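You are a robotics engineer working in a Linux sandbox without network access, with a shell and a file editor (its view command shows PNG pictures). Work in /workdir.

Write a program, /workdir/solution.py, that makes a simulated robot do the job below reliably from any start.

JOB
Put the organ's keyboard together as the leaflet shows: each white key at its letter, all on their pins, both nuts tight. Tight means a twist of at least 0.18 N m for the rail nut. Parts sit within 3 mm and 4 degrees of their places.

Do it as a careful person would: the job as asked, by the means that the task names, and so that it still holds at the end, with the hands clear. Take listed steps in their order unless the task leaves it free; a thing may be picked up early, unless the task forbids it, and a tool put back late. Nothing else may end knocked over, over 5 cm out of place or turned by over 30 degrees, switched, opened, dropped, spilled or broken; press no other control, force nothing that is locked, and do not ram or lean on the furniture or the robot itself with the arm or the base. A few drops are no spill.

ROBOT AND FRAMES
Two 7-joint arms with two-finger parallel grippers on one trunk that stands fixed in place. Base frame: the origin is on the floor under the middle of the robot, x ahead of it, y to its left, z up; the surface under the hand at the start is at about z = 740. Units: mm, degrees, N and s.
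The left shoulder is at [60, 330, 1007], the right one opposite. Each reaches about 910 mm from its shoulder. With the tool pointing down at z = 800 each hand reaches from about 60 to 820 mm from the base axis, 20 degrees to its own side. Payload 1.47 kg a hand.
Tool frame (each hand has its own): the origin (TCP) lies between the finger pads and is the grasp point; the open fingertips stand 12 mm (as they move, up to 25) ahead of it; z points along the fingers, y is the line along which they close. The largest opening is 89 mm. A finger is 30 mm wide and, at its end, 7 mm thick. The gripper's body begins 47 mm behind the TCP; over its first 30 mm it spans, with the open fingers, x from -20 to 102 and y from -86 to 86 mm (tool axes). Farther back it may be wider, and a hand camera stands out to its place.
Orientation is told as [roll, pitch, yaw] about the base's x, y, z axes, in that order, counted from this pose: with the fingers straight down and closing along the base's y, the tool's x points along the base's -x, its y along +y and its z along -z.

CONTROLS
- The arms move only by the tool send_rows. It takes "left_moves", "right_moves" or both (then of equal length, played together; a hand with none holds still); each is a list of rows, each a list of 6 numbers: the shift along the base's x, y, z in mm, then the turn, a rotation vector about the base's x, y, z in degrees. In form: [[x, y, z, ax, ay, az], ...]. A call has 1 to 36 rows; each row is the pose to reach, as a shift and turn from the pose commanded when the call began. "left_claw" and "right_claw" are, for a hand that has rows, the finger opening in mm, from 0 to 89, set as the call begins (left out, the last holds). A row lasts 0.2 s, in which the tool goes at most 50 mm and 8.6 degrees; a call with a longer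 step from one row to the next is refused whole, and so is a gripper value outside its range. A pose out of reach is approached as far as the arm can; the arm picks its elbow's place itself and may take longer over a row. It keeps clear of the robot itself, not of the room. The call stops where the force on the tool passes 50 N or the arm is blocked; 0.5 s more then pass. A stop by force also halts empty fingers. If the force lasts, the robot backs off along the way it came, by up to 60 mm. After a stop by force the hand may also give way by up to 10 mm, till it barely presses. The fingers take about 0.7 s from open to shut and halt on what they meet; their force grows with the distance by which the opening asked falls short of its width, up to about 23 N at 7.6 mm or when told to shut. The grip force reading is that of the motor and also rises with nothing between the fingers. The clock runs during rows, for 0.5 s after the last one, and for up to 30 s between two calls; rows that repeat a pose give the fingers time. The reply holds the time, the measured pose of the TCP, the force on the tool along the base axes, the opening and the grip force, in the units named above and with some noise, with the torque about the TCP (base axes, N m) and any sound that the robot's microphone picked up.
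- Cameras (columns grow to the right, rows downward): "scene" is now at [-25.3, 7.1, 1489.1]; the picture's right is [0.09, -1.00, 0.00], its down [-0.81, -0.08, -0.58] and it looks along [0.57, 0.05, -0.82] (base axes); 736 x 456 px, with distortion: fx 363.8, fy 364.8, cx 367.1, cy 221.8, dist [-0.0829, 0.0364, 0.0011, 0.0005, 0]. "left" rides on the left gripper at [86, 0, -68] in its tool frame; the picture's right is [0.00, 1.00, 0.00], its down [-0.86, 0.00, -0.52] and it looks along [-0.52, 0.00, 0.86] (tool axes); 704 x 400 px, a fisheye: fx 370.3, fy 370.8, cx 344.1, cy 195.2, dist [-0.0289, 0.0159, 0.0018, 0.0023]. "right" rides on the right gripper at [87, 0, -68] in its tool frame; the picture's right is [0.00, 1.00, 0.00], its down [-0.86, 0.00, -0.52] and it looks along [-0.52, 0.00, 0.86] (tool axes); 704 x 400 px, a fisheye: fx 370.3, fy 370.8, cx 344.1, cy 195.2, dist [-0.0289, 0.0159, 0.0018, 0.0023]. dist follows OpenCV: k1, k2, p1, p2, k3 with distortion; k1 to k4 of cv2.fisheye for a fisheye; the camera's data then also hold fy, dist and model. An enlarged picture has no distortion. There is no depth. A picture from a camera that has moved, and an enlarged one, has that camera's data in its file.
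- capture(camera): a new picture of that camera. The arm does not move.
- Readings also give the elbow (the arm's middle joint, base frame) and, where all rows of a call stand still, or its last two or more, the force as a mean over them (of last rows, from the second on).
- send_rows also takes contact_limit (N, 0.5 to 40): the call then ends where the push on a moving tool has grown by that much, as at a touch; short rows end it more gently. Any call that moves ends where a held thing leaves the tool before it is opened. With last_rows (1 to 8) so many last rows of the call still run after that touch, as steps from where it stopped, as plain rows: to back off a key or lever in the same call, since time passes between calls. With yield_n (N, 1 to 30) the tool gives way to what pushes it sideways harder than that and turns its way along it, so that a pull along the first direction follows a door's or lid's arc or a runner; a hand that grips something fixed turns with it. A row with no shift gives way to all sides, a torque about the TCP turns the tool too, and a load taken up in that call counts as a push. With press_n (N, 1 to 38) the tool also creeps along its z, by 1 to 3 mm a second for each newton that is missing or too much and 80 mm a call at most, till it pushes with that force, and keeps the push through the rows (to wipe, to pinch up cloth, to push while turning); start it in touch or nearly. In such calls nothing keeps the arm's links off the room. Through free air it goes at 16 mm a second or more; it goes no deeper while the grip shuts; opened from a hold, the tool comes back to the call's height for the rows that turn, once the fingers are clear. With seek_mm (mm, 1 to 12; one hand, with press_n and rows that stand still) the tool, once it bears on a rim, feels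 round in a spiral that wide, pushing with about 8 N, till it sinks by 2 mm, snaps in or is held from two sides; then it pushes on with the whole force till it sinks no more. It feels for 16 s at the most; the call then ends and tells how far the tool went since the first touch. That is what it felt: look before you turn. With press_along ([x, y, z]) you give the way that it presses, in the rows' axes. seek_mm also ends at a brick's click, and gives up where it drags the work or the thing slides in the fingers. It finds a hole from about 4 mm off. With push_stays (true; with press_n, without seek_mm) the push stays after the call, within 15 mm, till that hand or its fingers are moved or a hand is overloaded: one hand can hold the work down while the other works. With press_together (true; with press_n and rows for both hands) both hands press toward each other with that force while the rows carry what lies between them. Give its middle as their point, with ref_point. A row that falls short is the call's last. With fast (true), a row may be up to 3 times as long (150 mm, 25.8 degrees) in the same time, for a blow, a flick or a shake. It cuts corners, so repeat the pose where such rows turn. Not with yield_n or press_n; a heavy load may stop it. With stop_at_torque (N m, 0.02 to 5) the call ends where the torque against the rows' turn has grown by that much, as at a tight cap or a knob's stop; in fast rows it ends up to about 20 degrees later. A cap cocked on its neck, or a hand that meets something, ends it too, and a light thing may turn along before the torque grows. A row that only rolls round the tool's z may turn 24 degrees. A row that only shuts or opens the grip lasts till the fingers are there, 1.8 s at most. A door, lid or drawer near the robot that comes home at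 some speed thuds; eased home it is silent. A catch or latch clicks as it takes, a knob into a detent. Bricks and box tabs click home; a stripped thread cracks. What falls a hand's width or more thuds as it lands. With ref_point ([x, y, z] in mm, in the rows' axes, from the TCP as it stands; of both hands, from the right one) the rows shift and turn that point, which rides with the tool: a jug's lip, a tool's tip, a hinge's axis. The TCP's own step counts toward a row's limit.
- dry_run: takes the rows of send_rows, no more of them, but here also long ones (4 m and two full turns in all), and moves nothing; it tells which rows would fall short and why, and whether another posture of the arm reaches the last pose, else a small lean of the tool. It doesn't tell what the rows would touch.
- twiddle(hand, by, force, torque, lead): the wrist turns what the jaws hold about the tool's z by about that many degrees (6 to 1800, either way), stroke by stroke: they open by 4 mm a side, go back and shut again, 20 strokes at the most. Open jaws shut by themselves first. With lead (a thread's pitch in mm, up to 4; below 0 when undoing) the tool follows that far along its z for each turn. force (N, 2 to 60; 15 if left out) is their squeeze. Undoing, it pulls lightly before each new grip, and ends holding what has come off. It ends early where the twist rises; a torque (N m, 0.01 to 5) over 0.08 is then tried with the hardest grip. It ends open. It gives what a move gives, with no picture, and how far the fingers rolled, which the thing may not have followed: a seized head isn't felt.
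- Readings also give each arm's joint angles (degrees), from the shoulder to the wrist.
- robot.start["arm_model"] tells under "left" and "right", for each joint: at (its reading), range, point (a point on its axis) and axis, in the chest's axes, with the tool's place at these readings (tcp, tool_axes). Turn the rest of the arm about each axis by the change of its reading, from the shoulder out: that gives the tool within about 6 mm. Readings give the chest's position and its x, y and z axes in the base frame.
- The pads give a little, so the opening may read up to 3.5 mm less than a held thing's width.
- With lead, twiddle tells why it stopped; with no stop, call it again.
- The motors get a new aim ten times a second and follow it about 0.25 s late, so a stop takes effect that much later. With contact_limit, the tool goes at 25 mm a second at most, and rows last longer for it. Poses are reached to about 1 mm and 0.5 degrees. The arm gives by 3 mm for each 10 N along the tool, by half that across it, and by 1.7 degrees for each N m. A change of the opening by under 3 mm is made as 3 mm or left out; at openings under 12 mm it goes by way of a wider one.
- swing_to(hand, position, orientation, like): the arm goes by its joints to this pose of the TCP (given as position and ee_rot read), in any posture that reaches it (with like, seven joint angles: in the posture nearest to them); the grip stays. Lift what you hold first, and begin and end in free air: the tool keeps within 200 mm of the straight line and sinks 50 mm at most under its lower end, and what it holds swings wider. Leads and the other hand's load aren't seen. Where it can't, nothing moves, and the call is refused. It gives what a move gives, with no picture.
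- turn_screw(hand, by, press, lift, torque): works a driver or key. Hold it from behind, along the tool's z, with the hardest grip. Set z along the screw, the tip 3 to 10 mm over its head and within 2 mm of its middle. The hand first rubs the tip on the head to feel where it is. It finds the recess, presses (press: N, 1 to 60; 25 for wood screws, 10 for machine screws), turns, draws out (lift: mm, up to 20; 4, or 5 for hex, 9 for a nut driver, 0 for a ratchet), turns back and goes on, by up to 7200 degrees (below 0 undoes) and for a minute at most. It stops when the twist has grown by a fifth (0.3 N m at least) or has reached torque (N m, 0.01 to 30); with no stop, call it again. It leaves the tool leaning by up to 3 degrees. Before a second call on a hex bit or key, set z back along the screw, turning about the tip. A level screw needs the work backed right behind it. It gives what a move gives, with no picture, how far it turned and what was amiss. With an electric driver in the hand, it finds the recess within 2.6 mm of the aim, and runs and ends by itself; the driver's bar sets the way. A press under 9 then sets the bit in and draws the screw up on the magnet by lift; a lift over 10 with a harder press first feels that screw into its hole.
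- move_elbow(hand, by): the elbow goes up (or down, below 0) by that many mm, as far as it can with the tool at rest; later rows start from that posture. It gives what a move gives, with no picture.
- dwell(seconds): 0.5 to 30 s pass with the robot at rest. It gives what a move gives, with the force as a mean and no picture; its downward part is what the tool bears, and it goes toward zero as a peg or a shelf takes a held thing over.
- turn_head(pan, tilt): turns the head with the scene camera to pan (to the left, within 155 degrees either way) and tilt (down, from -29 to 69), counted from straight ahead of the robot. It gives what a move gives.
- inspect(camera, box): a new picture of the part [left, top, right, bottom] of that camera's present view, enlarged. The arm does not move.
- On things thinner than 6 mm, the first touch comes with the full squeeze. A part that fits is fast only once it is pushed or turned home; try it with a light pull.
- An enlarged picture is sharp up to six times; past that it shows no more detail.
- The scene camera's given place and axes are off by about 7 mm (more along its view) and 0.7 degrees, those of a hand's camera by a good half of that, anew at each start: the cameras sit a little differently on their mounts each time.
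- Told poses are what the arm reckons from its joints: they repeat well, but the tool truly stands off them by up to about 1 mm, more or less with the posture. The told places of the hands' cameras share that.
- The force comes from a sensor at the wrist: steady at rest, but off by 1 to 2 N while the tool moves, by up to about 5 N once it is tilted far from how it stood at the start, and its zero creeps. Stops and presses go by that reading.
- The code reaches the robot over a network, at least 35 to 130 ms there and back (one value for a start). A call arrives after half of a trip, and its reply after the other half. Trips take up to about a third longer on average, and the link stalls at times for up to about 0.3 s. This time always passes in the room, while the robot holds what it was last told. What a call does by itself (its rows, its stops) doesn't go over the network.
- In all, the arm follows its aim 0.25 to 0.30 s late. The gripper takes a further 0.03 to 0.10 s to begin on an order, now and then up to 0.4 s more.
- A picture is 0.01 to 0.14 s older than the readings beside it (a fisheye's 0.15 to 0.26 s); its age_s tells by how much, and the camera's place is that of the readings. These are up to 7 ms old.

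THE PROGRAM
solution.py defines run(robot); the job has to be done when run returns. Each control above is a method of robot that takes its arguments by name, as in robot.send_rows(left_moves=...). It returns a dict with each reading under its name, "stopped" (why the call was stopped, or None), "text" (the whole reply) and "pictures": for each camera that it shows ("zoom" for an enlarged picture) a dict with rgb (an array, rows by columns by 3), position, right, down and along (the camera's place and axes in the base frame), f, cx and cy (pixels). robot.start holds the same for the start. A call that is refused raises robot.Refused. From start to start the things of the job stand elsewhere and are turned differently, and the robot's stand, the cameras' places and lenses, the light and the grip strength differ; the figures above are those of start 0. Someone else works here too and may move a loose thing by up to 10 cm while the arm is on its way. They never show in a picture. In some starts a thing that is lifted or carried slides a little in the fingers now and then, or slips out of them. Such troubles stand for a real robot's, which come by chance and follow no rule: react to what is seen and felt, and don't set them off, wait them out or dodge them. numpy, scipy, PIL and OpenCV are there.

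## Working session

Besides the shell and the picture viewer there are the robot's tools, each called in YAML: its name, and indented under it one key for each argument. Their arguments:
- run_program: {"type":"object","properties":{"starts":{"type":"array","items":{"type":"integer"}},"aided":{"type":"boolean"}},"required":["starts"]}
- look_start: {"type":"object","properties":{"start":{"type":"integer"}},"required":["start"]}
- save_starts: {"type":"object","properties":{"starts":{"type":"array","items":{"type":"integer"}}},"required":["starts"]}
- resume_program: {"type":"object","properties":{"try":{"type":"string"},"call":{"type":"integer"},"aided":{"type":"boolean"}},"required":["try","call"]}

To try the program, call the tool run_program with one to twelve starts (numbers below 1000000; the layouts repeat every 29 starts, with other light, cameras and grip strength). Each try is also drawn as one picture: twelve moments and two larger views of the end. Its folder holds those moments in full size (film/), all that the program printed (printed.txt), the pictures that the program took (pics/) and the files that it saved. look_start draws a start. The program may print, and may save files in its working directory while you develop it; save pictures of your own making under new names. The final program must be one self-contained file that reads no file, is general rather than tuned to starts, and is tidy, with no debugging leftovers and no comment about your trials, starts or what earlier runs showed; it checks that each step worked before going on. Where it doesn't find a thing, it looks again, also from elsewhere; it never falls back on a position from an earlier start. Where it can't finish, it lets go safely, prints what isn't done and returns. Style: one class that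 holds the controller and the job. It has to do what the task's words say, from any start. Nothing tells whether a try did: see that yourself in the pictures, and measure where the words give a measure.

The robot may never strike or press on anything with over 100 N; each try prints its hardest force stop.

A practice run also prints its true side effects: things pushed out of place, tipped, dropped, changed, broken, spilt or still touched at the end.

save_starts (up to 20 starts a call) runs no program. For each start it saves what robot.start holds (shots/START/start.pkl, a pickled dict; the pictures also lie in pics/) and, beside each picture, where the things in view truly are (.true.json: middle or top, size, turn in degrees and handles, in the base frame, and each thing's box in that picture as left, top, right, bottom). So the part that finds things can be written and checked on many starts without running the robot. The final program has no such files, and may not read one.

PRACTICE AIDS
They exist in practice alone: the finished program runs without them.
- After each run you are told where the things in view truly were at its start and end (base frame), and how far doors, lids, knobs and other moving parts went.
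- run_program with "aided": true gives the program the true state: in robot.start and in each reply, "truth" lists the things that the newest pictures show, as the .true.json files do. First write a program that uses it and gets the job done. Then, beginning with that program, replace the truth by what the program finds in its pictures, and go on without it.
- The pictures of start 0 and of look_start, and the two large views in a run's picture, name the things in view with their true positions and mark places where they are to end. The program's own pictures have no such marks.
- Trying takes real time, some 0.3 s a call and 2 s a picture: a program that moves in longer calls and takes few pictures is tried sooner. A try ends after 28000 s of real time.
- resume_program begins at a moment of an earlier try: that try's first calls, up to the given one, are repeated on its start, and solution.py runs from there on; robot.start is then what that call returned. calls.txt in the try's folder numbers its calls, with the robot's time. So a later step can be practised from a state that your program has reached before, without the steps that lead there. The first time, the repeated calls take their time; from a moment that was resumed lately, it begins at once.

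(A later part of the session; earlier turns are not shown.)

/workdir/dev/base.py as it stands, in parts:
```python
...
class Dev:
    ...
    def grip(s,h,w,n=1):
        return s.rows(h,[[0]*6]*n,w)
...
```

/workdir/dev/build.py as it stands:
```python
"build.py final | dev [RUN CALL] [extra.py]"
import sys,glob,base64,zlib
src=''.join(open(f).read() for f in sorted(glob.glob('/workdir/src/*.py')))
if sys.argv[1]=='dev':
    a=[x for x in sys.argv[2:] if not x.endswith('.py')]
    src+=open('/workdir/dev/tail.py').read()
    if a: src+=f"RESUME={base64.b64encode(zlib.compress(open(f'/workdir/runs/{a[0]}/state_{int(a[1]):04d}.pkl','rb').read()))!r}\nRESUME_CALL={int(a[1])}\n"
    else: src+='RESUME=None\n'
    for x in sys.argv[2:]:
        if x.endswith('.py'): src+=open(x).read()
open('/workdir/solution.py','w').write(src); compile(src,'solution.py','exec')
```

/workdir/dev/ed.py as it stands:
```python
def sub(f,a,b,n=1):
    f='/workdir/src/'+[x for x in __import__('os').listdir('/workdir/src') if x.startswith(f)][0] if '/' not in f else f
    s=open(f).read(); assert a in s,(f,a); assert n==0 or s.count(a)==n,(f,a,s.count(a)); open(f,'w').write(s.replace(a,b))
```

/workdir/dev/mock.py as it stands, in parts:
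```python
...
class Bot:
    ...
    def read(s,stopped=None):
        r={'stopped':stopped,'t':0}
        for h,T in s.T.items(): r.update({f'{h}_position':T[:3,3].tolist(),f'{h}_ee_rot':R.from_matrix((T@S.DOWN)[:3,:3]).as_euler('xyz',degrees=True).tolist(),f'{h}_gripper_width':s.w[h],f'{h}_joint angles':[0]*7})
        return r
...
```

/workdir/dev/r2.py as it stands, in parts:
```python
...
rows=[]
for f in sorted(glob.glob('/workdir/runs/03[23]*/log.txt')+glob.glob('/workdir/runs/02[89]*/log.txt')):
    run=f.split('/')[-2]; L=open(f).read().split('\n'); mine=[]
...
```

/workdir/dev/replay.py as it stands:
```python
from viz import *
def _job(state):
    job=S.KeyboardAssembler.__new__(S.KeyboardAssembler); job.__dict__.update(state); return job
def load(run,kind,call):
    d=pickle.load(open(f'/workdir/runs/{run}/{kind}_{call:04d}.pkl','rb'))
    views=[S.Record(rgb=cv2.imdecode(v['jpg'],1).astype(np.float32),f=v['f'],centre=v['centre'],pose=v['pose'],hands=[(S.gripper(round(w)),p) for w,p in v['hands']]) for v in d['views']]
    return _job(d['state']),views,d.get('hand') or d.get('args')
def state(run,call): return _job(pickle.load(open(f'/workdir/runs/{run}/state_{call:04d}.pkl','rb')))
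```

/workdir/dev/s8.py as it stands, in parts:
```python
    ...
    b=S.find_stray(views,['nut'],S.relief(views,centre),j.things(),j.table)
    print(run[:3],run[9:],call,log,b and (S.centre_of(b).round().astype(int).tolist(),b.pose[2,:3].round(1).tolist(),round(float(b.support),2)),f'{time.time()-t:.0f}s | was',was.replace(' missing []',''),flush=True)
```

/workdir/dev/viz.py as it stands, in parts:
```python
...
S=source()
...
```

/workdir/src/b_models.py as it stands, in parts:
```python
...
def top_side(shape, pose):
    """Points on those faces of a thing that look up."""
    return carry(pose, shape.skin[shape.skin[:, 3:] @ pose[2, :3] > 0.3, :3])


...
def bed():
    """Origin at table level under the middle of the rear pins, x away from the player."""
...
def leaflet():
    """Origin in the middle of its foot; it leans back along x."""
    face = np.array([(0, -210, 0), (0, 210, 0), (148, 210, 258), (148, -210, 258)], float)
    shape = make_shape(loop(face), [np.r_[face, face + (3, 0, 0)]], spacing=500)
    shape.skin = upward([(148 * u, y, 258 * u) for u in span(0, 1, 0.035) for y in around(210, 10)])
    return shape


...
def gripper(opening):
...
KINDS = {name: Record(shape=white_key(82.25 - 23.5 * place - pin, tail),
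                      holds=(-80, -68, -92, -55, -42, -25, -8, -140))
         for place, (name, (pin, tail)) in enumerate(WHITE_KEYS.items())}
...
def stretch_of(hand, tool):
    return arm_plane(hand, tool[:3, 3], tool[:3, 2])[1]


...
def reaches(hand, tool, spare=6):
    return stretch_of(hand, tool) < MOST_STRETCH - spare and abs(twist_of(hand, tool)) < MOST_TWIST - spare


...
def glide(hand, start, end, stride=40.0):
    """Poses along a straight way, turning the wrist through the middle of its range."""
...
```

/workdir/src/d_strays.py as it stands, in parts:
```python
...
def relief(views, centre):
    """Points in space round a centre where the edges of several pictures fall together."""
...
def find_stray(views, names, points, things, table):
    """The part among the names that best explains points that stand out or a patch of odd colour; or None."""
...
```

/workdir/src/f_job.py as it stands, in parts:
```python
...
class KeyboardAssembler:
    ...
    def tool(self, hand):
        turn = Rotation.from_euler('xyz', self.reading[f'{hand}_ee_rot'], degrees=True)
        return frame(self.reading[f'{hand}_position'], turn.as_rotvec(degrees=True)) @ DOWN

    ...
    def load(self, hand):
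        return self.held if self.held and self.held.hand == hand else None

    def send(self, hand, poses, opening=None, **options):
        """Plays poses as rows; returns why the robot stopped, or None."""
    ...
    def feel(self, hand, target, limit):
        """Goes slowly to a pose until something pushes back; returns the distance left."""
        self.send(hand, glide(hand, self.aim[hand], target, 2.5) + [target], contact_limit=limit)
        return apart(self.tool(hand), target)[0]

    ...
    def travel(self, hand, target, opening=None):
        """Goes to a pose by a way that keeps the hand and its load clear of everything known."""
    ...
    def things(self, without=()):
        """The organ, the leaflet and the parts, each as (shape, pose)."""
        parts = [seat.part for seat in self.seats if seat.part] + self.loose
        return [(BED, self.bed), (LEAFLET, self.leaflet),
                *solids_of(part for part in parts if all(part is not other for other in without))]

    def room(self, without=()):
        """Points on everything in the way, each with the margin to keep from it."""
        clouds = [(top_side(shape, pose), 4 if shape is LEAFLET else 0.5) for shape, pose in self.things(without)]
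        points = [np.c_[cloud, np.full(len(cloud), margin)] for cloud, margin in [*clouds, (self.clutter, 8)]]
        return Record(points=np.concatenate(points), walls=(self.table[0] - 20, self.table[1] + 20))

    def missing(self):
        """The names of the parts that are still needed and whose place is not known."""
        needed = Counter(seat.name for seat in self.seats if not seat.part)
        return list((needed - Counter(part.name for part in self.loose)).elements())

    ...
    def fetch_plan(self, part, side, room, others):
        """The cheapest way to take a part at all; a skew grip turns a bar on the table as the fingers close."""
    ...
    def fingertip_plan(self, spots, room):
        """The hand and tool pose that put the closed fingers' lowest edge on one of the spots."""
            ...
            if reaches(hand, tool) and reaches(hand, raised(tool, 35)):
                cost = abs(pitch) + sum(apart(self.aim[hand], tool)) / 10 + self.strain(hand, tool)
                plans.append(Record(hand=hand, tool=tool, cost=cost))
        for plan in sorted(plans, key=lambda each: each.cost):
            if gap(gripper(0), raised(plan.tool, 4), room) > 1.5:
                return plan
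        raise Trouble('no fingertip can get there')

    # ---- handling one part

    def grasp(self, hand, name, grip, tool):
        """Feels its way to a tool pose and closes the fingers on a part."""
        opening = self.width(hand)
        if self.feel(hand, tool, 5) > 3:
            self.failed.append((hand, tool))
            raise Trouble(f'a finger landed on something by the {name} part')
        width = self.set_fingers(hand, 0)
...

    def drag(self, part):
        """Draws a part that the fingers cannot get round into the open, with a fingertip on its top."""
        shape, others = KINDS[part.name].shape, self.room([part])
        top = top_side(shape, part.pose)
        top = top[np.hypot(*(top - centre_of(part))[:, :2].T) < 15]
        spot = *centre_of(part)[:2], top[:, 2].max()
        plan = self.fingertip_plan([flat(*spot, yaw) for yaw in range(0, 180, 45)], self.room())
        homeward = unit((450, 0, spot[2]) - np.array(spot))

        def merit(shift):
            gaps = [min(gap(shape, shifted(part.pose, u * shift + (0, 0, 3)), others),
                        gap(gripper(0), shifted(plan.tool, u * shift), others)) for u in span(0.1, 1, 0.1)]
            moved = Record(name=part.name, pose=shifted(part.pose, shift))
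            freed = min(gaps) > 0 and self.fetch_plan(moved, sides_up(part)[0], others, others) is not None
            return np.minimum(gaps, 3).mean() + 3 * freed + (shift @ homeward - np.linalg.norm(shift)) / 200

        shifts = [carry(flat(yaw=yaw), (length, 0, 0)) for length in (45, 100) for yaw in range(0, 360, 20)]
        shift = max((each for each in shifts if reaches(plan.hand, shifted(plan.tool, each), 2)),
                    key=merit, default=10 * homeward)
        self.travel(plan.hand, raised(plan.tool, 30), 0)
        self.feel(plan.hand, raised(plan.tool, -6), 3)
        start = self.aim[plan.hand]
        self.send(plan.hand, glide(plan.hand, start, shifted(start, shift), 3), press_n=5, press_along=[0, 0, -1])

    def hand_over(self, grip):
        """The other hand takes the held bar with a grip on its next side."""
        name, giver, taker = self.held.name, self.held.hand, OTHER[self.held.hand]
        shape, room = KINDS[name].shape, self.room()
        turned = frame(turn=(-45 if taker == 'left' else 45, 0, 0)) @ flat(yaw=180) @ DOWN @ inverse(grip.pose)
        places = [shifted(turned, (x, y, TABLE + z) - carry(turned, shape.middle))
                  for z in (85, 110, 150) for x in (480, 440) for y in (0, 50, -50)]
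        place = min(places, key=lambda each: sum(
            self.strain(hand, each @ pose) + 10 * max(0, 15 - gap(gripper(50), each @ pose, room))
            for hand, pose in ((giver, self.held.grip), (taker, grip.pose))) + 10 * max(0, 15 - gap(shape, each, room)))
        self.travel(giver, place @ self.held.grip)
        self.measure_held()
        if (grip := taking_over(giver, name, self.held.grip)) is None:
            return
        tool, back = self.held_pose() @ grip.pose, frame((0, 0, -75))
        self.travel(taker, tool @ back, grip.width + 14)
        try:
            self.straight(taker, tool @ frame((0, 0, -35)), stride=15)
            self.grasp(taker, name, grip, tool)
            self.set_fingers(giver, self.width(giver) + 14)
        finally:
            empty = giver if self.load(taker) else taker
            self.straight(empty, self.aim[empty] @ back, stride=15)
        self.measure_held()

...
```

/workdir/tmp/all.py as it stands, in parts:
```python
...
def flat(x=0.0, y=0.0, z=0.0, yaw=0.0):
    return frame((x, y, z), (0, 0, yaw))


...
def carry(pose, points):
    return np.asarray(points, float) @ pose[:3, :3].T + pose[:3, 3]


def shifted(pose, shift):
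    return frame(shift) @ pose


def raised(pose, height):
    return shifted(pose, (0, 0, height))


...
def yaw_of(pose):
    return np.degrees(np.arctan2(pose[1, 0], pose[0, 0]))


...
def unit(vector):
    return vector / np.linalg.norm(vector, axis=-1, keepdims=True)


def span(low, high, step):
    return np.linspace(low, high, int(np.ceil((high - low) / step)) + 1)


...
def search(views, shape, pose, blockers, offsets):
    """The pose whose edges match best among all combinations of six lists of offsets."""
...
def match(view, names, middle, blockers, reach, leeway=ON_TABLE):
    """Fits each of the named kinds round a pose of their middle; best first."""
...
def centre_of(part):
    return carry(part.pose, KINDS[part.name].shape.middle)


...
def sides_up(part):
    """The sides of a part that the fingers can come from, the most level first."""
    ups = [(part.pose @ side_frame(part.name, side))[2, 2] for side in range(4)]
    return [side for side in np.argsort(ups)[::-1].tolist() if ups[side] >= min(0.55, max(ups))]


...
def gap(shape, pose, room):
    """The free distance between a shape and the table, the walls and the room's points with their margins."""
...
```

```bash
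cd /workdir/dev; python3 brief.py 033_start68 033_start69 | cut -c1-170 | tail -22; cat > r4.py <<'E'
from replay import *
run='033_start61'
print(sorted(glob.glob(f'/workdir/runs/{run}/state_04*')))
j=state(run,int(sys.argv[1]))
print('bed',j.bed[:3,3],'leaflet',j.leaflet[:3,3],S.yaw_of(j.leaflet),[(p.name,S.centre_of(p).round(),round(S.yaw_of(p.pose))) for p in j.loose],len(j.clutter))
part=[p for p in j.loose if p.name=='rail'][0]
shape, others = S.KINDS[part.name].shape, j.room([part])
top = S.top_side(shape, part.pose)
top = top[np.hypot(*(top - S.centre_of(part))[:, :2].T) < 15]
spot = *S.centre_of(part)[:2], top[:, 2].max()
plan = j.fingertip_plan([S.flat(*spot, yaw) for yaw in range(0, 180, 45)], j.room())
print(plan.hand,plan.tool[:3,2],S.stretch_of(plan.hand,plan.tool))
for length in (45,100):
  for yaw in range(0,360,20):
    shift=S.carry(S.flat(yaw=yaw),(length,0,0))
    if not S.reaches(plan.hand,S.shifted(plan.tool,shift),2): continue
    gaps=[min(S.gap(shape,S.shifted(part.pose,u*shift+(0,0,3)),others),S.gap(S.gripper(0),S.shifted(plan.tool,u*shift),others)) for u in S.span(.1,1,.1)]
    moved=S.Record(name=part.name,pose=S.shifted(part.pose,shift))
    f=min(gaps)>0 and j.fetch_plan(moved,0,others,others)
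    print(length,yaw,round(min(gaps),1),f and (f.hand,f.grip.hold,f.grip.pitch,round(f.cost)))
E
grep -n "^--- hold-down" ../runs/033_start61/log.txt
```

```text
[348] PUT black[461, -120, 754]0.00
   [385] strip left side 0 hold 0 pitch 0 open 19 twist 118 direct True dw 0.0 
[409] drag: DRAG rail[804, 366, 745]0.92
hold-down rail: no hand could get round the rail part
[418] SCAN [804. 366.] found rail[754, 451, 746]0.89
   [456] nut right side 0 hold 0 pitch 8 open 34 twist -5 direct False dw 0.7 
[463] PUT nut[460, -119, 748]0.00
   [474] nut left side 0 hold 0 pitch 0 open 34 twist 63 direct True dw -0.1 
right nut: the nut part slipped out of the fingers
[585] SCAN [ 898. -198.] found nut[899, -199, 748]0.79
   [592] nut right side 0 hold 0 pitch 45 open 34 twist -39 direct False dw 0.3 
[600] PUT nut[461, -120, 748]0.00
END 706 real=1806
touch -0.8 0.3 resist 111 23 6 7 pecks []
===== 033_start69
   [121] F right side 0 hold -92 pitch 0 open 21 twist -52 direct True dw -0.4 
key F: the F part slipped out of the fingers
[132] SCAN [ 544. -405.] found F[537, -455, 749]0.87
   [370] black right side 0 hold 2 pitch 0 open 21 twist 46 direct False dw 0.2 
[376] PUT black[460, -120, 754]0.00
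END 668 real=1698
touch -0.5 1.0 resist 113 1 3 5 pecks []
297:--- hold-down rail (call 423)
301:--- hold-down rail (call 426)
308:--- hold-down rail (call 441)
313:--- hold-down rail (call 453)
320:--- hold-down rail (call 468)
325:--- hold-down rail (call 480)
330:--- hold-down rail (call 492)
341:--- hold-down rail (call 518)
```

View /workdir/runs/033_start61/scan_0435.jpg

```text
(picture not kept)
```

```bash
cd /workdir/dev; python3 r4.py 423 2>&1 | tail -n +2
```

```text
bed [739.87  49.05 740.  ] leaflet [854.17  19.88 743.93] -2.4627548217103192 [('rail', array([802., 242., 745.]), 86), ('nut', array([ 639., -401.,  748.]), -2), ('nut', array([ 869., -232.,  748.]), -3)] 176
left [ 0.28 -0.   -0.96] 613.9458403523126
45 60 1.9 None
45 80 1.9 None
45 100 1.9 None
45 120 -0.5 False
45 140 -0.5 False
45 160 -0.5 False
45 180 -0.5 False
45 200 -0.5 False
45 220 -0.5 False
45 240 -0.5 False
45 260 1.9 None
45 280 1.9 None
45 300 -1.8 False
100 80 1.9 None
100 100 1.9 None
100 120 -0.5 False
100 140 -0.5 False
100 160 -0.5 False
100 180 -0.5 False
100 200 -0.5 False
100 220 -0.5 False
100 240 -0.5 False
100 260 -0.5 False
```

```bash
cd /workdir/dev; python3 - <<'E'
from ed import sub
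s=open('/workdir/src/f_job.py').read()
a=s.index('    def drag(self, part):'); b=s.index('    def hand_over')
s=s[:a]+'''    def drag(self, part):
        """Draws a part that the fingers cannot get round into the open, with a fingertip on its top."""
        plan = self.drag_plan(part)
        self.travel(plan.hand, raised(plan.tool, 30), 0)
        self.feel(plan.hand, raised(plan.tool, -6), 3)
        start = self.aim[plan.hand]
        way = glide(plan.hand, start, shifted(start, plan.shift), max(3, np.linalg.norm(plan.shift) / 35))
        self.send(plan.hand, way, press_n=5, press_along=[0, 0, -1])

'''+s[b:]
a=s.index('    # ---- handling one part')
s=s[:a]+'''    def drag_plan(self, part):
        """A fingertip's pose on a part, and the shift that frees the part or at least takes it into the open."""
        shape, others = KINDS[part.name].shape, self.room([part])
        top, neighbours = top_side(shape, part.pose), KDTree(others.points[:, :2])
        spot = *centre_of(part)[:2], top[np.hypot(*(top - centre_of(part))[:, :2].T) < 15, 2].max()
        plan = self.fingertip_plan([flat(*spot, yaw) for yaw in range(0, 180, 45)], self.room())
        homeward = unit((450, 0, spot[2]) - np.array(spot))

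        def merit(shift):
            gaps = [min(gap(shape, shifted(part.pose, u * shift + (0, 0, 3)), others),
                        gap(gripper(0), shifted(plan.tool, u * shift), others)) for u in span(0.1, 1, 0.1)]
            moved = Record(name=part.name, pose=shifted(part.pose, shift))
            freed = min(gaps) > 0 and self.fetch_plan(moved, sides_up(part)[0], others, others) is not None
            openness = np.minimum(neighbours.query((top + shift)[:, :2])[0] / 60, 1).mean()
            detour = np.linalg.norm(shift) - shift @ homeward
            return np.minimum(gaps, 3).mean() + 3 * freed + 3 * openness - detour / 400

        shifts = [carry(flat(yaw=yaw), (length, 0, 0)) for length in (45, 100, 160) for yaw in range(0, 360, 15)]
        plan.shift = max((each for each in shifts if reaches(plan.hand, shifted(plan.tool, each), 2)),
                         key=merit, default=10 * homeward)
        return plan

'''+s[a:]
open('/workdir/src/f_job.py','w').write(s)
E
cat > r5.py <<'E'
from replay import *
import re
for f in sorted(glob.glob('/workdir/runs/03[23]*/log.txt')+glob.glob('/workdir/runs/02[89]*/log.txt')):
    run=f.split('/')[-2]; call=None
    for l in open(f):
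        m=re.match(r'--- .*call (\d+)',l)
        if m: call=int(m.group(1))
        m=re.search(r'DRAG (\w+( C)?)\[([-\d, ]+)\]',l)
        if not m: continue
        j=state(run,call); c=np.array(eval(m.group(3)),float)
        parts=[p for p in j.loose if p.name==m.group(1) and np.linalg.norm(S.centre_of(p)-c)<8]
        if not parts:
            if m.group(1)!='rail': continue
            n=int(l[1:l.index(' ')]); 
            ss=[int(x[-8:-4]) for x in glob.glob(f'/workdir/runs/{run}/scan_*.pkl') if int(x[-8:-4])<n]
            j,views,(centre,)=load(run,'scan',max(ss)); p=S.find_stray(views,j.missing(),S.relief(views,centre),j.things(),j.table); j.loose.append(p); parts=[p]
        p=parts[0]; out=[]; t=time.time(); j.failed=[]
        for k in range(4):
            plan=j.drag_plan(p); p.pose=S.shifted(p.pose,plan.shift); out.append(plan.shift[:2].round().tolist())
            if j.plan([p]): out.append('free'); break
        print(run,p.name,c,round(S.yaw_of(p.pose)),out,f'{time.time()-t:.0f}s',flush=True)
E
timeout 570 python3 r5.py
```

```text
029_start42 rail [867. 377. 745.] 124 [[-32.0, -32.0], 'free'] 5s
032_start32 rail [801. 243. 745.] 86 [[-41.0, 155.0], 'free'] 28s
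032_start33 rail [799. 141. 745.] 93 [[-26.0, 97.0], 'free'] 12s
032_start35 rail [785. 324. 745.] 80 [[-32.0, -32.0], 'free'] 6s
032_start39 rail [804. 366. 745.] 92 [[-50.0, 87.0], 'free'] 2s
032_start45 rail [905. 454. 745.] 110 [[-160.0, 0.0], 'free'] 16s
032_start48 rail [845. 310. 745.] 97 [[-87.0, 50.0], 'free'] 22s
033_start61 rail [802. 242. 745.] 86 [[-41.0, 155.0], 'free'] 22s
033_start61 rail [794. 200. 745.] -94 [[0.0, 160.0], 'free'] 14s
033_start61 rail [820.  72. 746.] 88 [[-26.0, 97.0], 'free'] 25s
033_start61 rail [803. 171. 745.] 88 [[0.0, 160.0], 'free'] 10s
033_start61 rail [786.  72. 746.] 87 [[26.0, 97.0], [0.0, 160.0], 'free'] 59s
033_start61 rail [794. 116. 746.] 88 [[0.0, 160.0], 'free'] 4s
033_start67 black [ 866. -109.  752.] 73 [[-97.0, -26.0], 'free'] 4s
033_start68 rail [804. 366. 745.] 92 [[-50.0, 87.0], 'free'] 16s
```

```bash
cd /workdir; grep -n -B12 -A8 "did not arrive" runs/033_start58/log.txt | cut -c1-190; python3 dev/build.py dev
```

```text
365-[607 t=1226 real=1562] pick_up: nut right side 0 hold 0 pitch 16 open 34 twist -4 direct True dw -0.0 [-5, 63, 0, 50, 1, 52, -4]
366-   fit 0607 ?:0.60 ?:0.52 ?:0.82 ?:0.83 ?:0.83
367-[609 t=1230 real=1567] measure_held: [-0.  -0.  -0.   0.  -0.2  0. ]
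368-[609 t=1230 real=1567] bed_in: [-0.7  0.2 -0.1 -0.1 -0.2  0.2]
369-   fit 0609 ?:0.78 ?:0.78 ?:0.78 ?:0.78 ?:0.76 bed:0.70
370-[610 t=1232 real=1569] settle: [-0.1 -0.4 -0.8 -0.1 -0.3 -0.8]
371-[612 t=1236 real=1573] feel: left 1.4 F [4.0, 1.3, -1.5] stop False
372-[613 t=1236 real=1574] measure_held: [ 0.3  0.   0.1  0.  -0.2 -0. ]
373-   fit 0613 ?:0.83
374-[615 t=1239 real=1576] let_go: [0.5 0.3 1.3 0.5 0.3 1.3]
375-[617 t=1242 real=1579] bed_in: [-0.1  0.1 -0.3 -0.  -0.   0. ]
376-   fit 0617 bed:0.73
377:right nut: the right hand did not arrive: it fell short
378---- right nut (call 630)
379-    swing_to 633 right [5, 15, 15, 103, -5, 62, -38] -> [0, -41, 0, 105, 0, 116, 0]
380-    swing_to 634 right [0, -41, 0, 105, 0, 116, 0] -> [12, 18, 0, 94, 0, 68, -16]
381-[636 t=1290 real=1626] bed_in: [-0.9 -0.  -0.4 -0.1 -0.1  0.2]
382-   fit 0636 bed:0.73
383-[701 t=1460 real=1809] stroke: RESIST 4 of 120
384-[705 t=1465 real=1815] stroke: RESIST 5 of 120
385-    swing_to 708 right [14, 15, 4, 103, -1, 62, -12] -> [0, -40, 0, 104, 0, 116, 0]
```

run_program:
  starts: [70,71,72,73,74,75,76,77,90,91]

```text
start 70: the program ran to its end; ended at 1364 s after 690 calls; force stops 0; side effects: none; picture: runs/035_start70/film.png
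truly, at the start (base frame, mm): white organ key middle [595.0, -232.0, 749.0], turned -91.0 degrees; black organ key middle [610.0, 429.0, 754.0], turned -94.0 degrees; white organ key middle [591.0, 385.0, 749.0], turned -86.0 degrees; black organ key middle [601.0, 284.0, 754.0], turned -96.0 degrees; white organ key middle [548.0, 213.0, 749.0], turned -72.0 degrees; white organ key middle [627.0, -464.0, 749.0], turned -66.0 degrees; black organ key middle [621.0, -118.0, 754.0], turned -81.0 degrees; white organ key middle [767.0, 387.0, 749.0], turned 141.0 degrees; black organ key middle [460.0, -169.0, 754.0], turned -97.0 degrees; white organ key middle [594.0, -352.0, 749.0], turned -98.0 degrees; black organ key middle [736.0, -167.0, 754.0], turned 35.0 degrees; white organ key middle [595.0, 328.0, 749.0], turned -93.0 degrees; wide organ key middle [442.0, -86.0, 749.0], turned -60.0 degrees; front strip middle [407.0, 36.0, 751.0], turned 154.0 degrees; hold-down rail middle [446.0, 473.0, 746.0], turned -1.0 degrees; rail nut middle [852.0, -254.0, 748.0], turned -137.0 degrees
truly, at the end (base frame, mm): white organ key middle [666.0, 132.0, 771.0], turned -90.0 degrees; black organ key middle [691.0, 53.0, 776.0], turned -90.0 degrees; white organ key middle [666.0, 108.0, 771.0], turned -90.0 degrees; black organ key middle [691.0, 94.0, 776.0], turned -90.0 degrees; white organ key middle [666.0, 85.0, 771.0], turned -90.0 degrees; white organ key middle [665.0, 61.0, 771.0], turned -90.0 degrees; black organ key middle [690.0, 26.0, 776.0], turned -90.0 degrees; white organ key middle [665.0, 38.0, 771.0], turned -90.0 degrees; black organ key middle [691.0, 122.0, 776.0], turned -90.0 degrees; white organ key middle [666.0, 14.0, 771.0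], turned -90.0 degrees; black organ key middle [690.0, 0.0, 776.0], turned -90.0 degrees; white organ key middle [665.0, -9.0, 771.0], turned -90.0 degrees; wide organ key middle [666.0, -33.0, 771.0], turned -90.0 degrees; front strip middle [571.0, 50.0, 763.0], turned 90.0 degrees; hold-down rail middle [724.0, 49.0, 788.0], turned 90.0 degrees; rail nut middle [724.0, -62.0, 802.0], turned -140.0 degrees

start 71: the program ran to its end; ended at 1335 s after 653 calls; force stops 0; side effects: none; picture: runs/035_start71/film.png
truly, at the start (base frame, mm): white organ key middle [586.0, -288.0, 749.0], turned -93.0 degrees; black organ key middle [540.0, 381.0, 754.0], turned -90.0 degrees; white organ key middle [453.0, 223.0, 749.0], turned 84.0 degrees; black organ key middle [746.0, 228.0, 754.0], turned -93.0 degrees; white organ key middle [547.0, 157.0, 749.0], turned -78.0 degrees; white organ key middle [551.0, -493.0, 749.0], turned -88.0 degrees; black organ key middle [478.0, -225.0, 754.0], turned -98.0 degrees; white organ key middle [563.0, 483.0, 749.0], turned -45.0 degrees; black organ key middle [534.0, -331.0, 754.0], turned -87.0 degrees; white organ key middle [632.0, -373.0, 749.0], turned -94.0 degrees; black organ key middle [721.0, -272.0, 754.0], turned -171.0 degrees; white organ key middle [596.0, 285.0, 749.0], turned -91.0 degrees; wide organ key middle [593.0, -165.0, 749.0], turned -103.0 degrees; front strip middle [443.0, -3.0, 751.0], turned -67.0 degrees; hold-down rail middle [867.0, 378.0, 746.0], turned 124.0 degrees; rail nut middle [772.0, -299.0, 748.0], turned 72.0 degrees
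truly, at the end (base frame, mm): white organ key middle [665.0, 82.0, 771.0], turned -90.0 degrees; black organ key middle [690.0, 45.0, 776.0], turned -90.0 degrees; white organ key middle [666.0, 58.0, 771.0], turned -90.0 degrees; black organ key middle [690.0, 72.0, 776.0], turned -90.0 degrees; white organ key middle [666.0, 35.0, 771.0], turned -90.0 degrees; white organ key middle [665.0, 11.0, 771.0], turned -90.0 degrees; black organ key middle [691.0, 3.0, 776.0], turned -90.0 degrees; white organ key middle [666.0, -12.0, 771.0], turned -90.0 degrees; black organ key middle [691.0, -24.0, 776.0], turned -90.0 degrees; white organ key middle [666.0, -36.0, 771.0], turned -90.0 degrees; black organ key middle [691.0, -51.0, 776.0], turned -90.0 degrees; white organ key middle [666.0, -59.0, 771.0], turned -90.0 degrees; wide organ key middle [665.0, -83.0, 771.0], turned -90.0 degrees; front strip middle [571.0, 0.0, 763.0], turned -90.0 degrees; hold-down rail middle [724.0, -1.0, 788.0], turned -90.0 degrees; rail nut middle [724.0, 112.0, 802.0], turned 171.0 degrees

start 72: the program ran to its end; ended at 1308 s after 651 calls; force stops 0; side effects: none; picture: runs/035_start72/film.png
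truly, at the start (base frame, mm): white organ key middle [615.0, -337.0, 749.0], turned -93.0 degrees; black organ key middle [621.0, 335.0, 754.0], turned -91.0 degrees; white organ key middle [610.0, 291.0, 749.0], turned -88.0 degrees; black organ key middle [606.0, 194.0, 754.0], turned -88.0 degrees; white organ key middle [661.0, 134.0, 749.0], turned -105.0 degrees; white organ key middle [600.0, -494.0, 749.0], turned 91.0 degrees; black organ key middle [551.0, -294.0, 754.0], turned -94.0 degrees; white organ key middle [566.0, 374.0, 749.0], turned -94.0 degrees; black organ key middle [587.0, -384.0, 754.0], turned -92.0 degrees; white organ key middle [519.0, -431.0, 749.0], turned 82.0 degrees; black organ key middle [772.0, -282.0, 754.0], turned 94.0 degrees; white organ key middle [583.0, 232.0, 749.0], turned -89.0 degrees; wide organ key middle [510.0, -206.0, 749.0], turned -89.0 degrees; front strip middle [383.0, 68.0, 751.0], turned -180.0 degrees; hold-down rail middle [600.0, 484.0, 746.0], turned -179.0 degrees; rail nut middle [826.0, -328.0, 748.0], turned -59.0 degrees
truly, at the end (base frame, mm): white organ key middle [666.0, 32.0, 771.0], turned -90.0 degrees; black organ key middle [690.0, -74.0, 776.0], turned -90.0 degrees; white organ key middle [666.0, 8.0, 771.0], turned -90.0 degrees; black organ key middle [691.0, 23.0, 776.0], turned -90.0 degrees; white organ key middle [665.0, -15.0, 771.0], turned -90.0 degrees; white organ key middle [666.0, -38.0, 771.0], turned -90.0 degrees; black organ key middle [691.0, -5.0, 776.0], turned -90.0 degrees; white organ key middle [665.0, -62.0, 771.0], turned -90.0 degrees; black organ key middle [691.0, -47.0, 776.0], turned -90.0 degrees; white organ key middle [665.0, -86.0, 771.0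], turned -90.0 degrees; black organ key middle [690.0, -101.0, 776.0], turned -90.0 degrees; white organ key middle [666.0, -109.0, 771.0], turned -90.0 degrees; wide organ key middle [666.0, -132.0, 771.0], turned -90.0 degrees; front strip middle [571.0, -50.0, 763.0], turned -90.0 degrees; hold-down rail middle [725.0, -49.0, 788.0], turned 90.0 degrees; rail nut middle [724.0, -162.0, 802.0], turned -51.0 degrees

start 73: the program ran to its end; ended at 1458 s after 699 calls; force stops 0; side effects: none; picture: runs/035_start73/film.png
truly, at the start (base frame, mm): white organ key middle [532.0, -231.0, 749.0], turned -95.0 degrees; black organ key middle [556.0, 459.0, 754.0], turned -90.0 degrees; white organ key middle [613.0, 393.0, 749.0], turned -95.0 degrees; black organ key middle [545.0, 285.0, 754.0], turned -87.0 degrees; white organ key middle [519.0, 215.0, 749.0], turned -81.0 degrees; white organ key middle [635.0, -468.0, 749.0], turned -180.0 degrees; black organ key middle [590.0, -158.0, 754.0], turned -96.0 degrees; white organ key middle [601.0, 573.0, 749.0], turned 34.0 degrees; black organ key middle [626.0, -277.0, 754.0], turned -86.0 degrees; white organ key middle [619.0, -326.0, 749.0], turned -90.0 degrees; black organ key middle [732.0, -212.0, 754.0], turned -25.0 degrees; white organ key middle [615.0, 339.0, 749.0], turned -90.0 degrees; wide organ key middle [591.0, -111.0, 749.0], turned -91.0 degrees; front strip middle [433.0, 36.0, 751.0], turned 171.0 degrees; hold-down rail middle [768.0, 450.0, 746.0], turned 78.0 degrees; rail nut middle [893.0, -162.0, 748.0], turned 168.0 degrees
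truly, at the end (base frame, mm): white organ key middle [666.0, 132.0, 771.0], turned -90.0 degrees; black organ key middle [691.0, 95.0, 776.0], turned -90.0 degrees; white organ key middle [665.0, 108.0, 771.0], turned -90.0 degrees; black organ key middle [691.0, 123.0, 776.0], turned -90.0 degrees; white organ key middle [665.0, 85.0, 771.0], turned -90.0 degrees; white organ key middle [666.0, 61.0, 771.0], turned -90.0 degrees; black organ key middle [690.0, 53.0, 776.0], turned -90.0 degrees; white organ key middle [666.0, 38.0, 771.0], turned -90.0 degrees; black organ key middle [690.0, -1.0, 776.0], turned -90.0 degrees; white organ key middle [666.0, 14.0, 771.0], turned -90.0 degrees; black organ key middle [691.0, 27.0, 776.0], turned -90.0 degrees; white organ key middle [666.0, -9.0, 771.0], turned -90.0 degrees; wide organ key middle [666.0, -32.0, 771.0], turned -90.0 degrees; front strip middle [571.0, 50.0, 763.0], turned 90.0 degrees; hold-down rail middle [724.0, 50.0, 788.0], turned -90.0 degrees; rail nut middle [724.0, -62.0, 802.0], turned -142.0 degrees

start 74: the program ran to its end; ended at 1370 s after 691 calls; force stops 0; side effects: none; picture: runs/035_start74/film.png
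truly, at the start (base frame, mm): white organ key middle [562.0, -132.0, 749.0], turned -97.0 degrees; black organ key middle [546.0, 546.0, 754.0], turned -75.0 degrees; white organ key middle [342.0, 426.0, 749.0], turned 5.0 degrees; black organ key middle [726.0, 376.0, 754.0], turned -100.0 degrees; white organ key middle [539.0, 347.0, 749.0], turned -96.0 degrees; white organ key middle [655.0, -369.0, 749.0], turned -94.0 degrees; black organ key middle [591.0, -77.0, 754.0], turned -93.0 degrees; white organ key middle [549.0, 688.0, 749.0], turned 157.0 degrees; black organ key middle [565.0, -191.0, 754.0], turned -95.0 degrees; white organ key middle [597.0, -253.0, 749.0], turned -86.0 degrees; black organ key middle [718.0, -87.0, 754.0], turned 165.0 degrees; white organ key middle [696.0, 452.0, 749.0], turned -79.0 degrees; wide organ key middle [533.0, -5.0, 749.0], turned -93.0 degrees; front strip middle [413.0, 153.0, 751.0], turned 67.0 degrees; hold-down rail middle [904.0, 454.0, 746.0], turned -69.0 degrees; rail nut middle [713.0, -187.0, 748.0], turned -75.0 degrees
truly, at the end (base frame, mm): white organ key middle [666.0, 232.0, 771.0], turned -90.0 degrees; black organ key middle [691.0, 222.0, 776.0], turned -90.0 degrees; white organ key middle [666.0, 208.0, 771.0], turned -90.0 degrees; black organ key middle [689.0, 195.0, 776.0], turned -90.0 degrees; white organ key middle [666.0, 185.0, 771.0], turned -90.0 degrees; white organ key middle [666.0, 161.0, 771.0], turned -90.0 degrees; black organ key middle [690.0, 153.0, 776.0], turned -91.0 degrees; white organ key middle [665.0, 138.0, 771.0], turned -90.0 degrees; black organ key middle [690.0, 126.0, 776.0], turned -90.0 degrees; white organ key middle [666.0, 115.0, 771.0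], turned -90.0 degrees; black organ key middle [690.0, 99.0, 776.0], turned -90.0 degrees; white organ key middle [666.0, 91.0, 771.0], turned -90.0 degrees; wide organ key middle [666.0, 68.0, 771.0], turned -90.0 degrees; front strip middle [572.0, 149.0, 763.0], turned 90.0 degrees; hold-down rail middle [724.0, 149.0, 788.0], turned 90.0 degrees; rail nut middle [724.0, 262.0, 802.0], turned 173.0 degrees

start 75: the program ran to its end; ended at 1419 s after 697 calls; force stops 0; side effects: none; picture: runs/035_start75/film.png
truly, at the start (base frame, mm): white organ key middle [552.0, -275.0, 749.0], turned -92.0 degrees; black organ key middle [371.0, 270.0, 754.0], turned 36.0 degrees; white organ key middle [622.0, 362.0, 749.0], turned -88.0 degrees; black organ key middle [627.0, 186.0, 754.0], turned -73.0 degrees; white organ key middle [406.0, 113.0, 749.0], turned 30.0 degrees; white organ key middle [747.0, -497.0, 749.0], turned 14.0 degrees; black organ key middle [547.0, -218.0, 754.0], turned -78.0 degrees; white organ key middle [631.0, 534.0, 749.0], turned -65.0 degrees; black organ key middle [735.0, -316.0, 754.0], turned 94.0 degrees; white organ key middle [595.0, -374.0, 749.0], turned -92.0 degrees; black organ key middle [736.0, -236.0, 754.0], turned -34.0 degrees; white organ key middle [601.0, 276.0, 749.0], turned -92.0 degrees; wide organ key middle [591.0, -157.0, 749.0], turned -98.0 degrees; front strip middle [421.0, -110.0, 751.0], turned 114.0 degrees; hold-down rail middle [902.0, 326.0, 746.0], turned -44.0 degrees; rail nut middle [907.0, -298.0, 748.0], turned 146.0 degrees
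truly, at the end (base frame, mm): white organ key middle [666.0, 82.0, 771.0], turned -90.0 degrees; black organ key middle [690.0, 45.0, 776.0], turned -90.0 degrees; white organ key middle [666.0, 58.0, 771.0], turned -90.0 degrees; black organ key middle [691.0, 73.0, 776.0], turned -90.0 degrees; white organ key middle [666.0, 35.0, 771.0], turned -90.0 degrees; white organ key middle [666.0, 12.0, 771.0], turned -90.0 degrees; black organ key middle [691.0, -24.0, 776.0], turned -90.0 degrees; white organ key middle [666.0, -12.0, 771.0], turned -90.0 degrees; black organ key middle [690.0, -51.0, 776.0], turned -90.0 degrees; white organ key middle [666.0, -36.0, 771.0], turned -90.0 degrees; black organ key middle [690.0, 3.0, 776.0], turned -90.0 degrees; white organ key middle [666.0, -59.0, 771.0], turned -90.0 degrees; wide organ key middle [666.0, -83.0, 771.0], turned -90.0 degrees; front strip middle [571.0, 0.0, 763.0], turned 90.0 degrees; hold-down rail middle [725.0, 0.0, 788.0], turned -90.0 degrees; rail nut middle [724.0, -112.0, 802.0], turned 99.0 degrees

start 76: the program ran to its end; ended at 1340 s after 652 calls; force stops 0; side effects: none; picture: runs/035_start76/film.png
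truly, at the start (base frame, mm): white organ key middle [573.0, -228.0, 749.0], turned -88.0 degrees; black organ key middle [563.0, 449.0, 754.0], turned -79.0 degrees; white organ key middle [486.0, 387.0, 749.0], turned -93.0 degrees; black organ key middle [548.0, 301.0, 754.0], turned -89.0 degrees; white organ key middle [518.0, 244.0, 749.0], turned -93.0 degrees; white organ key middle [579.0, -402.0, 749.0], turned -136.0 degrees; black organ key middle [611.0, -188.0, 754.0], turned -87.0 degrees; white organ key middle [490.0, 524.0, 749.0], turned 80.0 degrees; black organ key middle [600.0, -277.0, 754.0], turned -100.0 degrees; white organ key middle [398.0, -283.0, 749.0], turned 134.0 degrees; black organ key middle [749.0, -167.0, 754.0], turned -168.0 degrees; white organ key middle [614.0, 341.0, 749.0], turned -91.0 degrees; wide organ key middle [560.0, -127.0, 749.0], turned -105.0 degrees; front strip middle [473.0, 17.0, 751.0], turned 46.0 degrees; hold-down rail middle [809.0, 377.0, 746.0], turned -109.0 degrees; rail nut middle [763.0, -283.0, 748.0], turned -90.0 degrees
truly, at the end (base frame, mm): white organ key middle [665.0, 132.0, 771.0], turned -90.0 degrees; black organ key middle [691.0, 122.0, 776.0], turned -90.0 degrees; white organ key middle [666.0, 108.0, 771.0], turned -90.0 degrees; black organ key middle [691.0, 94.0, 776.0], turned -90.0 degrees; white organ key middle [666.0, 85.0, 771.0], turned -90.0 degrees; white organ key middle [666.0, 62.0, 771.0], turned -90.0 degrees; black organ key middle [690.0, 53.0, 776.0], turned -90.0 degrees; white organ key middle [665.0, 38.0, 771.0], turned -90.0 degrees; black organ key middle [691.0, 26.0, 776.0], turned -90.0 degrees; white organ key middle [665.0, 14.0,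 771.0], turned -90.0 degrees; black organ key middle [690.0, -1.0, 776.0], turned -90.0 degrees; white organ key middle [666.0, -9.0, 771.0], turned -90.0 degrees; wide organ key middle [666.0, -33.0, 771.0], turned -90.0 degrees; front strip middle [571.0, 50.0, 763.0], turned 90.0 degrees; hold-down rail middle [724.0, 49.0, 788.0], turned 90.0 degrees; rail nut middle [724.0, 162.0, 802.0], turned 142.0 degrees

start 77: the program ran to its end; ended at 1861 s after 918 calls; force stops 0; side effects: none; picture: runs/035_start77/film.png
truly, at the start (base frame, mm): white organ key middle [570.0, -238.0, 749.0], turned -89.0 degrees; black organ key middle [686.0, 458.0, 754.0], turned -73.0 degrees; white organ key middle [516.0, 378.0, 749.0], turned -169.0 degrees; black organ key middle [668.0, 240.0, 754.0], turned -110.0 degrees; white organ key middle [521.0, 175.0, 749.0], turned 5.0 degrees; white organ key middle [565.0, -397.0, 749.0], turned -89.0 degrees; black organ key middle [616.0, -182.0, 754.0], turned -96.0 degrees; white organ key middle [629.0, 534.0, 749.0], turned 96.0 degrees; black organ key middle [575.0, -294.0, 754.0], turned -92.0 degrees; white organ key middle [594.0, -345.0, 749.0], turned -97.0 degrees; black organ key middle [735.0, -159.0, 754.0], turned 179.0 degrees; white organ key middle [718.0, 363.0, 749.0], turned -70.0 degrees; wide organ key middle [525.0, -105.0, 749.0], turned -110.0 degrees; front strip middle [388.0, 145.0, 751.0], turned 140.0 degrees; hold-down rail middle [845.0, 309.0, 746.0], turned 97.0 degrees; rail nut middle [742.0, -307.0, 748.0], turned -106.0 degrees
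truly, at the end (base frame, mm): white organ key middle [665.0, 132.0, 771.0], turned -90.0 degrees; black organ key middle [690.0, 122.0, 776.0], turned -90.0 degrees; white organ key middle [666.0, 108.0, 771.0], turned -90.0 degrees; black organ key middle [690.0, -1.0, 776.0], turned -90.0 degrees; white organ key middle [666.0, 85.0, 771.0], turned -90.0 degrees; white organ key middle [666.0, 62.0, 771.0], turned -90.0 degrees; black organ key middle [690.0, 94.0, 776.0], turned -90.0 degrees; white organ key middle [666.0, 38.0, 771.0], turned -90.0 degrees; black organ key middle [691.0, 53.0, 776.0], turned -90.0 degrees; white organ key middle [666.0, 15.0, 771.0], turned -90.0 degrees; black organ key middle [691.0, 26.0, 776.0], turned -90.0 degrees; white organ key middle [666.0, -9.0, 771.0], turned -90.0 degrees; wide organ key middle [666.0, -32.0, 771.0], turned -90.0 degrees; front strip middle [571.0, 50.0, 763.0], turned 90.0 degrees; hold-down rail middle [724.0, 49.0, 788.0], turned 90.0 degrees; rail nut middle [724.0, 162.0, 802.0], turned 127.0 degrees

start 90: the program ran to its end; ended at 1445 s after 707 calls; force stops 0; side effects: none; picture: runs/035_start90/film.png
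truly, at the start (base frame, mm): white organ key middle [592.0, -230.0, 749.0], turned -91.0 degrees; black organ key middle [662.0, 443.0, 754.0], turned -107.0 degrees; white organ key middle [531.0, 388.0, 749.0], turned -92.0 degrees; black organ key middle [707.0, 236.0, 754.0], turned -81.0 degrees; white organ key middle [483.0, 191.0, 749.0], turned -69.0 degrees; white organ key middle [534.0, -417.0, 749.0], turned -1.0 degrees; black organ key middle [656.0, -183.0, 754.0], turned -84.0 degrees; white organ key middle [553.0, 556.0, 749.0], turned 58.0 degrees; black organ key middle [506.0, -290.0, 754.0], turned 78.0 degrees; white organ key middle [696.0, -333.0, 749.0], turned -84.0 degrees; black organ key middle [771.0, -162.0, 754.0], turned 161.0 degrees; white organ key middle [551.0, 329.0, 749.0], turned -92.0 degrees; wide organ key middle [615.0, -136.0, 749.0], turned -90.0 degrees; front strip middle [412.0, 80.0, 751.0], turned -177.0 degrees; hold-down rail middle [801.0, 243.0, 746.0], turned -94.0 degrees; rail nut middle [871.0, -231.0, 748.0], turned 102.0 degrees
truly, at the end (base frame, mm): white organ key middle [665.0, 132.0, 771.0], turned -90.0 degrees; black organ key middle [690.0, 94.0, 776.0], turned -90.0 degrees; white organ key middle [666.0, 108.0, 771.0], turned -90.0 degrees; black organ key middle [691.0, 123.0, 776.0], turned -90.0 degrees; white organ key middle [666.0, 85.0, 771.0], turned -90.0 degrees; white organ key middle [666.0, 62.0, 771.0], turned -90.0 degrees; black organ key middle [691.0, 53.0, 776.0], turned -90.0 degrees; white organ key middle [666.0, 38.0, 771.0], turned -90.0 degrees; black organ key middle [690.0, 26.0, 776.0], turned -90.0 degrees; white organ key middle [666.0, 15.0, 771.0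], turned -90.0 degrees; black organ key middle [691.0, 0.0, 776.0], turned -90.0 degrees; white organ key middle [666.0, -9.0, 771.0], turned -90.0 degrees; wide organ key middle [666.0, -32.0, 771.0], turned -90.0 degrees; front strip middle [571.0, 50.0, 763.0], turned -90.0 degrees; hold-down rail middle [724.0, 50.0, 788.0], turned 90.0 degrees; rail nut middle [724.0, -62.0, 802.0], turned -171.0 degrees

start 91: the program ran to its end; ended at 1494 s after 715 calls; force stops 0; side effects: none; picture: runs/035_start91/film.png
truly, at the start (base frame, mm): white organ key middle [595.0, -332.0, 749.0], turned -91.0 degrees; black organ key middle [575.0, 393.0, 754.0], turned 10.0 degrees; white organ key middle [546.0, 295.0, 749.0], turned -83.0 degrees; black organ key middle [706.0, 199.0, 754.0], turned -108.0 degrees; white organ key middle [586.0, 136.0, 749.0], turned -94.0 degrees; white organ key middle [595.0, -545.0, 749.0], turned 103.0 degrees; black organ key middle [637.0, -263.0, 754.0], turned -60.0 degrees; white organ key middle [769.0, 432.0, 749.0], turned -20.0 degrees; black organ key middle [585.0, -377.0, 754.0], turned -80.0 degrees; white organ key middle [626.0, -452.0, 749.0], turned -86.0 degrees; black organ key middle [788.0, -301.0, 754.0], turned 150.0 degrees; white organ key middle [544.0, 233.0, 749.0], turned 84.0 degrees; wide organ key middle [444.0, -152.0, 749.0], turned 121.0 degrees; front strip middle [454.0, 69.0, 751.0], turned -94.0 degrees; hold-down rail middle [797.0, 141.0, 746.0], turned -87.0 degrees; rail nut middle [870.0, -305.0, 748.0], turned -48.0 degrees
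truly, at the end (base frame, mm): white organ key middle [665.0, 32.0, 771.0], turned -90.0 degrees; black organ key middle [691.0, -74.0, 776.0], turned -90.0 degrees; white organ key middle [666.0, 9.0, 771.0], turned -90.0 degrees; black organ key middle [690.0, 22.0, 776.0], turned -90.0 degrees; white organ key middle [666.0, -15.0, 771.0], turned -90.0 degrees; white organ key middle [665.0, -38.0, 771.0], turned -90.0 degrees; black organ key middle [691.0, -5.0, 776.0], turned -90.0 degrees; white organ key middle [666.0, -62.0, 771.0], turned -90.0 degrees; black organ key middle [691.0, -47.0, 776.0], turned -90.0 degrees; white organ key middle [666.0, -86.0, 771.0], turned -90.0 degrees; black organ key middle [690.0, -101.0, 776.0], turned -90.0 degrees; white organ key middle [665.0, -109.0, 771.0], turned -90.0 degrees; wide organ key middle [666.0, -133.0, 771.0], turned -90.0 degrees; front strip middle [571.0, -50.0, 763.0], turned -90.0 degrees; hold-down rail middle [725.0, -50.0, 788.0], turned 90.0 degrees; rail nut middle [724.0, -162.0, 802.0], turned -139.0 degrees
```

```bash
cd /workdir; python3 dev/brief.py 035 | grep -v "PUT\|direct False" | cut -c1-170
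```

```text
===== 035_start70
END 690 real=1836
touch -0.6 1.0 resist 112 23 4 6 pecks [('[358] black right', 2), ('[481] nut left', 2)]
===== 035_start71
hold-down rail: the rail part slipped out of the fingers
[418] SCAN [461. 120.] found rail[433, 122, 746]0.84
END 653 real=1763
touch -1.3 0.7 resist 111 26 5 7 pecks []
===== 035_start72
END 651 real=1762
touch -0.5 0.9 resist 111 23 6 7 pecks []
===== 035_start73
   [65] D left side 0 hold -80 pitch 0 open 22 twist 12 direct True dw -0.3 
key E: the E part does not lie in the fingers as it should
[102] SCAN [420. 120.] found E[344, 120, 749]0.95
END 699 real=1911
touch -0.6 0.9 resist 113 2 4 8 pecks []
===== 035_start74
   [384] strip left side 0 hold 0 pitch 0 open 19 twist 86 direct True dw 0.0 
[410] drag: DRAG rail[904, 454, 745]0.92
hold-down rail: no hand could get round the rail part
[423] SCAN [904. 454.] found rail[749, 453, 746]0.91
END 691 real=1850
touch -0.6 0.2 resist 112 25 8 7 pecks [('[481] nut left', 2)]
===== 035_start75
   [71] D left side 0 hold -80 pitch 0 open 22 twist 2 direct True dw -0.4 
key E: the fingers closed to 0.0 mm, not on the E part
[112] SCAN [407. 112.] found E[331, 93, 749]0.93
END 697 real=1899
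touch -0.9 0.1 resist 112 23 5 7 pecks []
===== 035_start76
END 652 real=1754
touch -1.0 0.5 resist 112 25 5 6 pecks [('[450] nut left', 2)]
===== 035_start77
   [66] D left side 0 hold -80 pitch 0 open 22 twist 86 direct True dw -0.3 
key E: the fingers closed to 0.0 mm, not on the E part
[97] SCAN [520. 172.] found E[477, 235, 749]0.93
   [272] black left side 0 hold -60 pitch 0 open 21 twist 12 direct True dw -0.5 
black key 1: the black part slipped out of the fingers
[283] SCAN [618. 128.] found black[647, 220, 745]up[ 0. -1.  0.]0.83
   [340] black right side 0 hold -72 pitch 8 open 21 twist 7 direct True dw -0.5 
black key 3: the black part slipped out of the fingers
[353] SCAN [ 550. -294.] found black[578, -294, 754]0.73
[424] SCAN [421.  40.] found black[422, 41, 746]up[-0.  -1.   0.1]0.78
[427] drag: DRAG black[422, 41, 746]up[-0.  -1.   0.1]0.78
black key 5: no hand could get round the black part
[436] SCAN [422.  41.] found black[443, 3, 745]up[ 0.  -1.   0.1]0.79
[439] drag: DRAG black[443, 3, 745]up[ 0.  -1.   0.1]0.79
black key 5: no hand could get round the black part
[448] SCAN [443.   3.] found black[453, -39, 745]up[ 0. -1.  0.]0.74
[469] HANDED to left side 0 hold 2
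   [522] strip left side 0 hold 0 pitch 0 open 19 twist 11 direct True dw 0.0 
hold-down rail: the fingers closed to 0.0 mm, not on the rail part
[559] SCAN [845. 307.] found rail[851, 304, 746]0.86
   [699] nut left side 0 hold 0 pitch 0 open 34 twist 32 direct True dw -0.1 
right nut: the nut part slipped out of the fingers
[813] SCAN [ 751. -381.] found nut[746, -374, 748]0.85
END 918 real=3055
touch -0.8 0.6 resist 7 8 5 6 pecks [('[588] rail left', 5)]
===== 035_start90
   [393] strip left side 0 hold 0 pitch 0 open 19 twist -38 direct True dw -0.0 
[414] drag: DRAG rail[800, 244, 745]0.83
hold-down rail: no hand could get round the rail part
[423] SCAN [800. 244.] found rail[762, 459, 746]0.72
END 707 real=1922
touch -1.0 0.8 resist 111 25 4 6 pecks [('[480] nut left', 2)]
===== 035_start91
   [600] nut right side 0 hold 0 pitch 0 open 34 twist 127 direct True dw -0.1 
right nut: the nut part slipped out of the fingers
[612] SCAN [ 505. -128.] found nut[456, -108, 752]up[ 0.7 -0.   0.8]0.87
END 715 real=1940
touch -1.0 0.6 resist 113 1 3 4 pecks []
```

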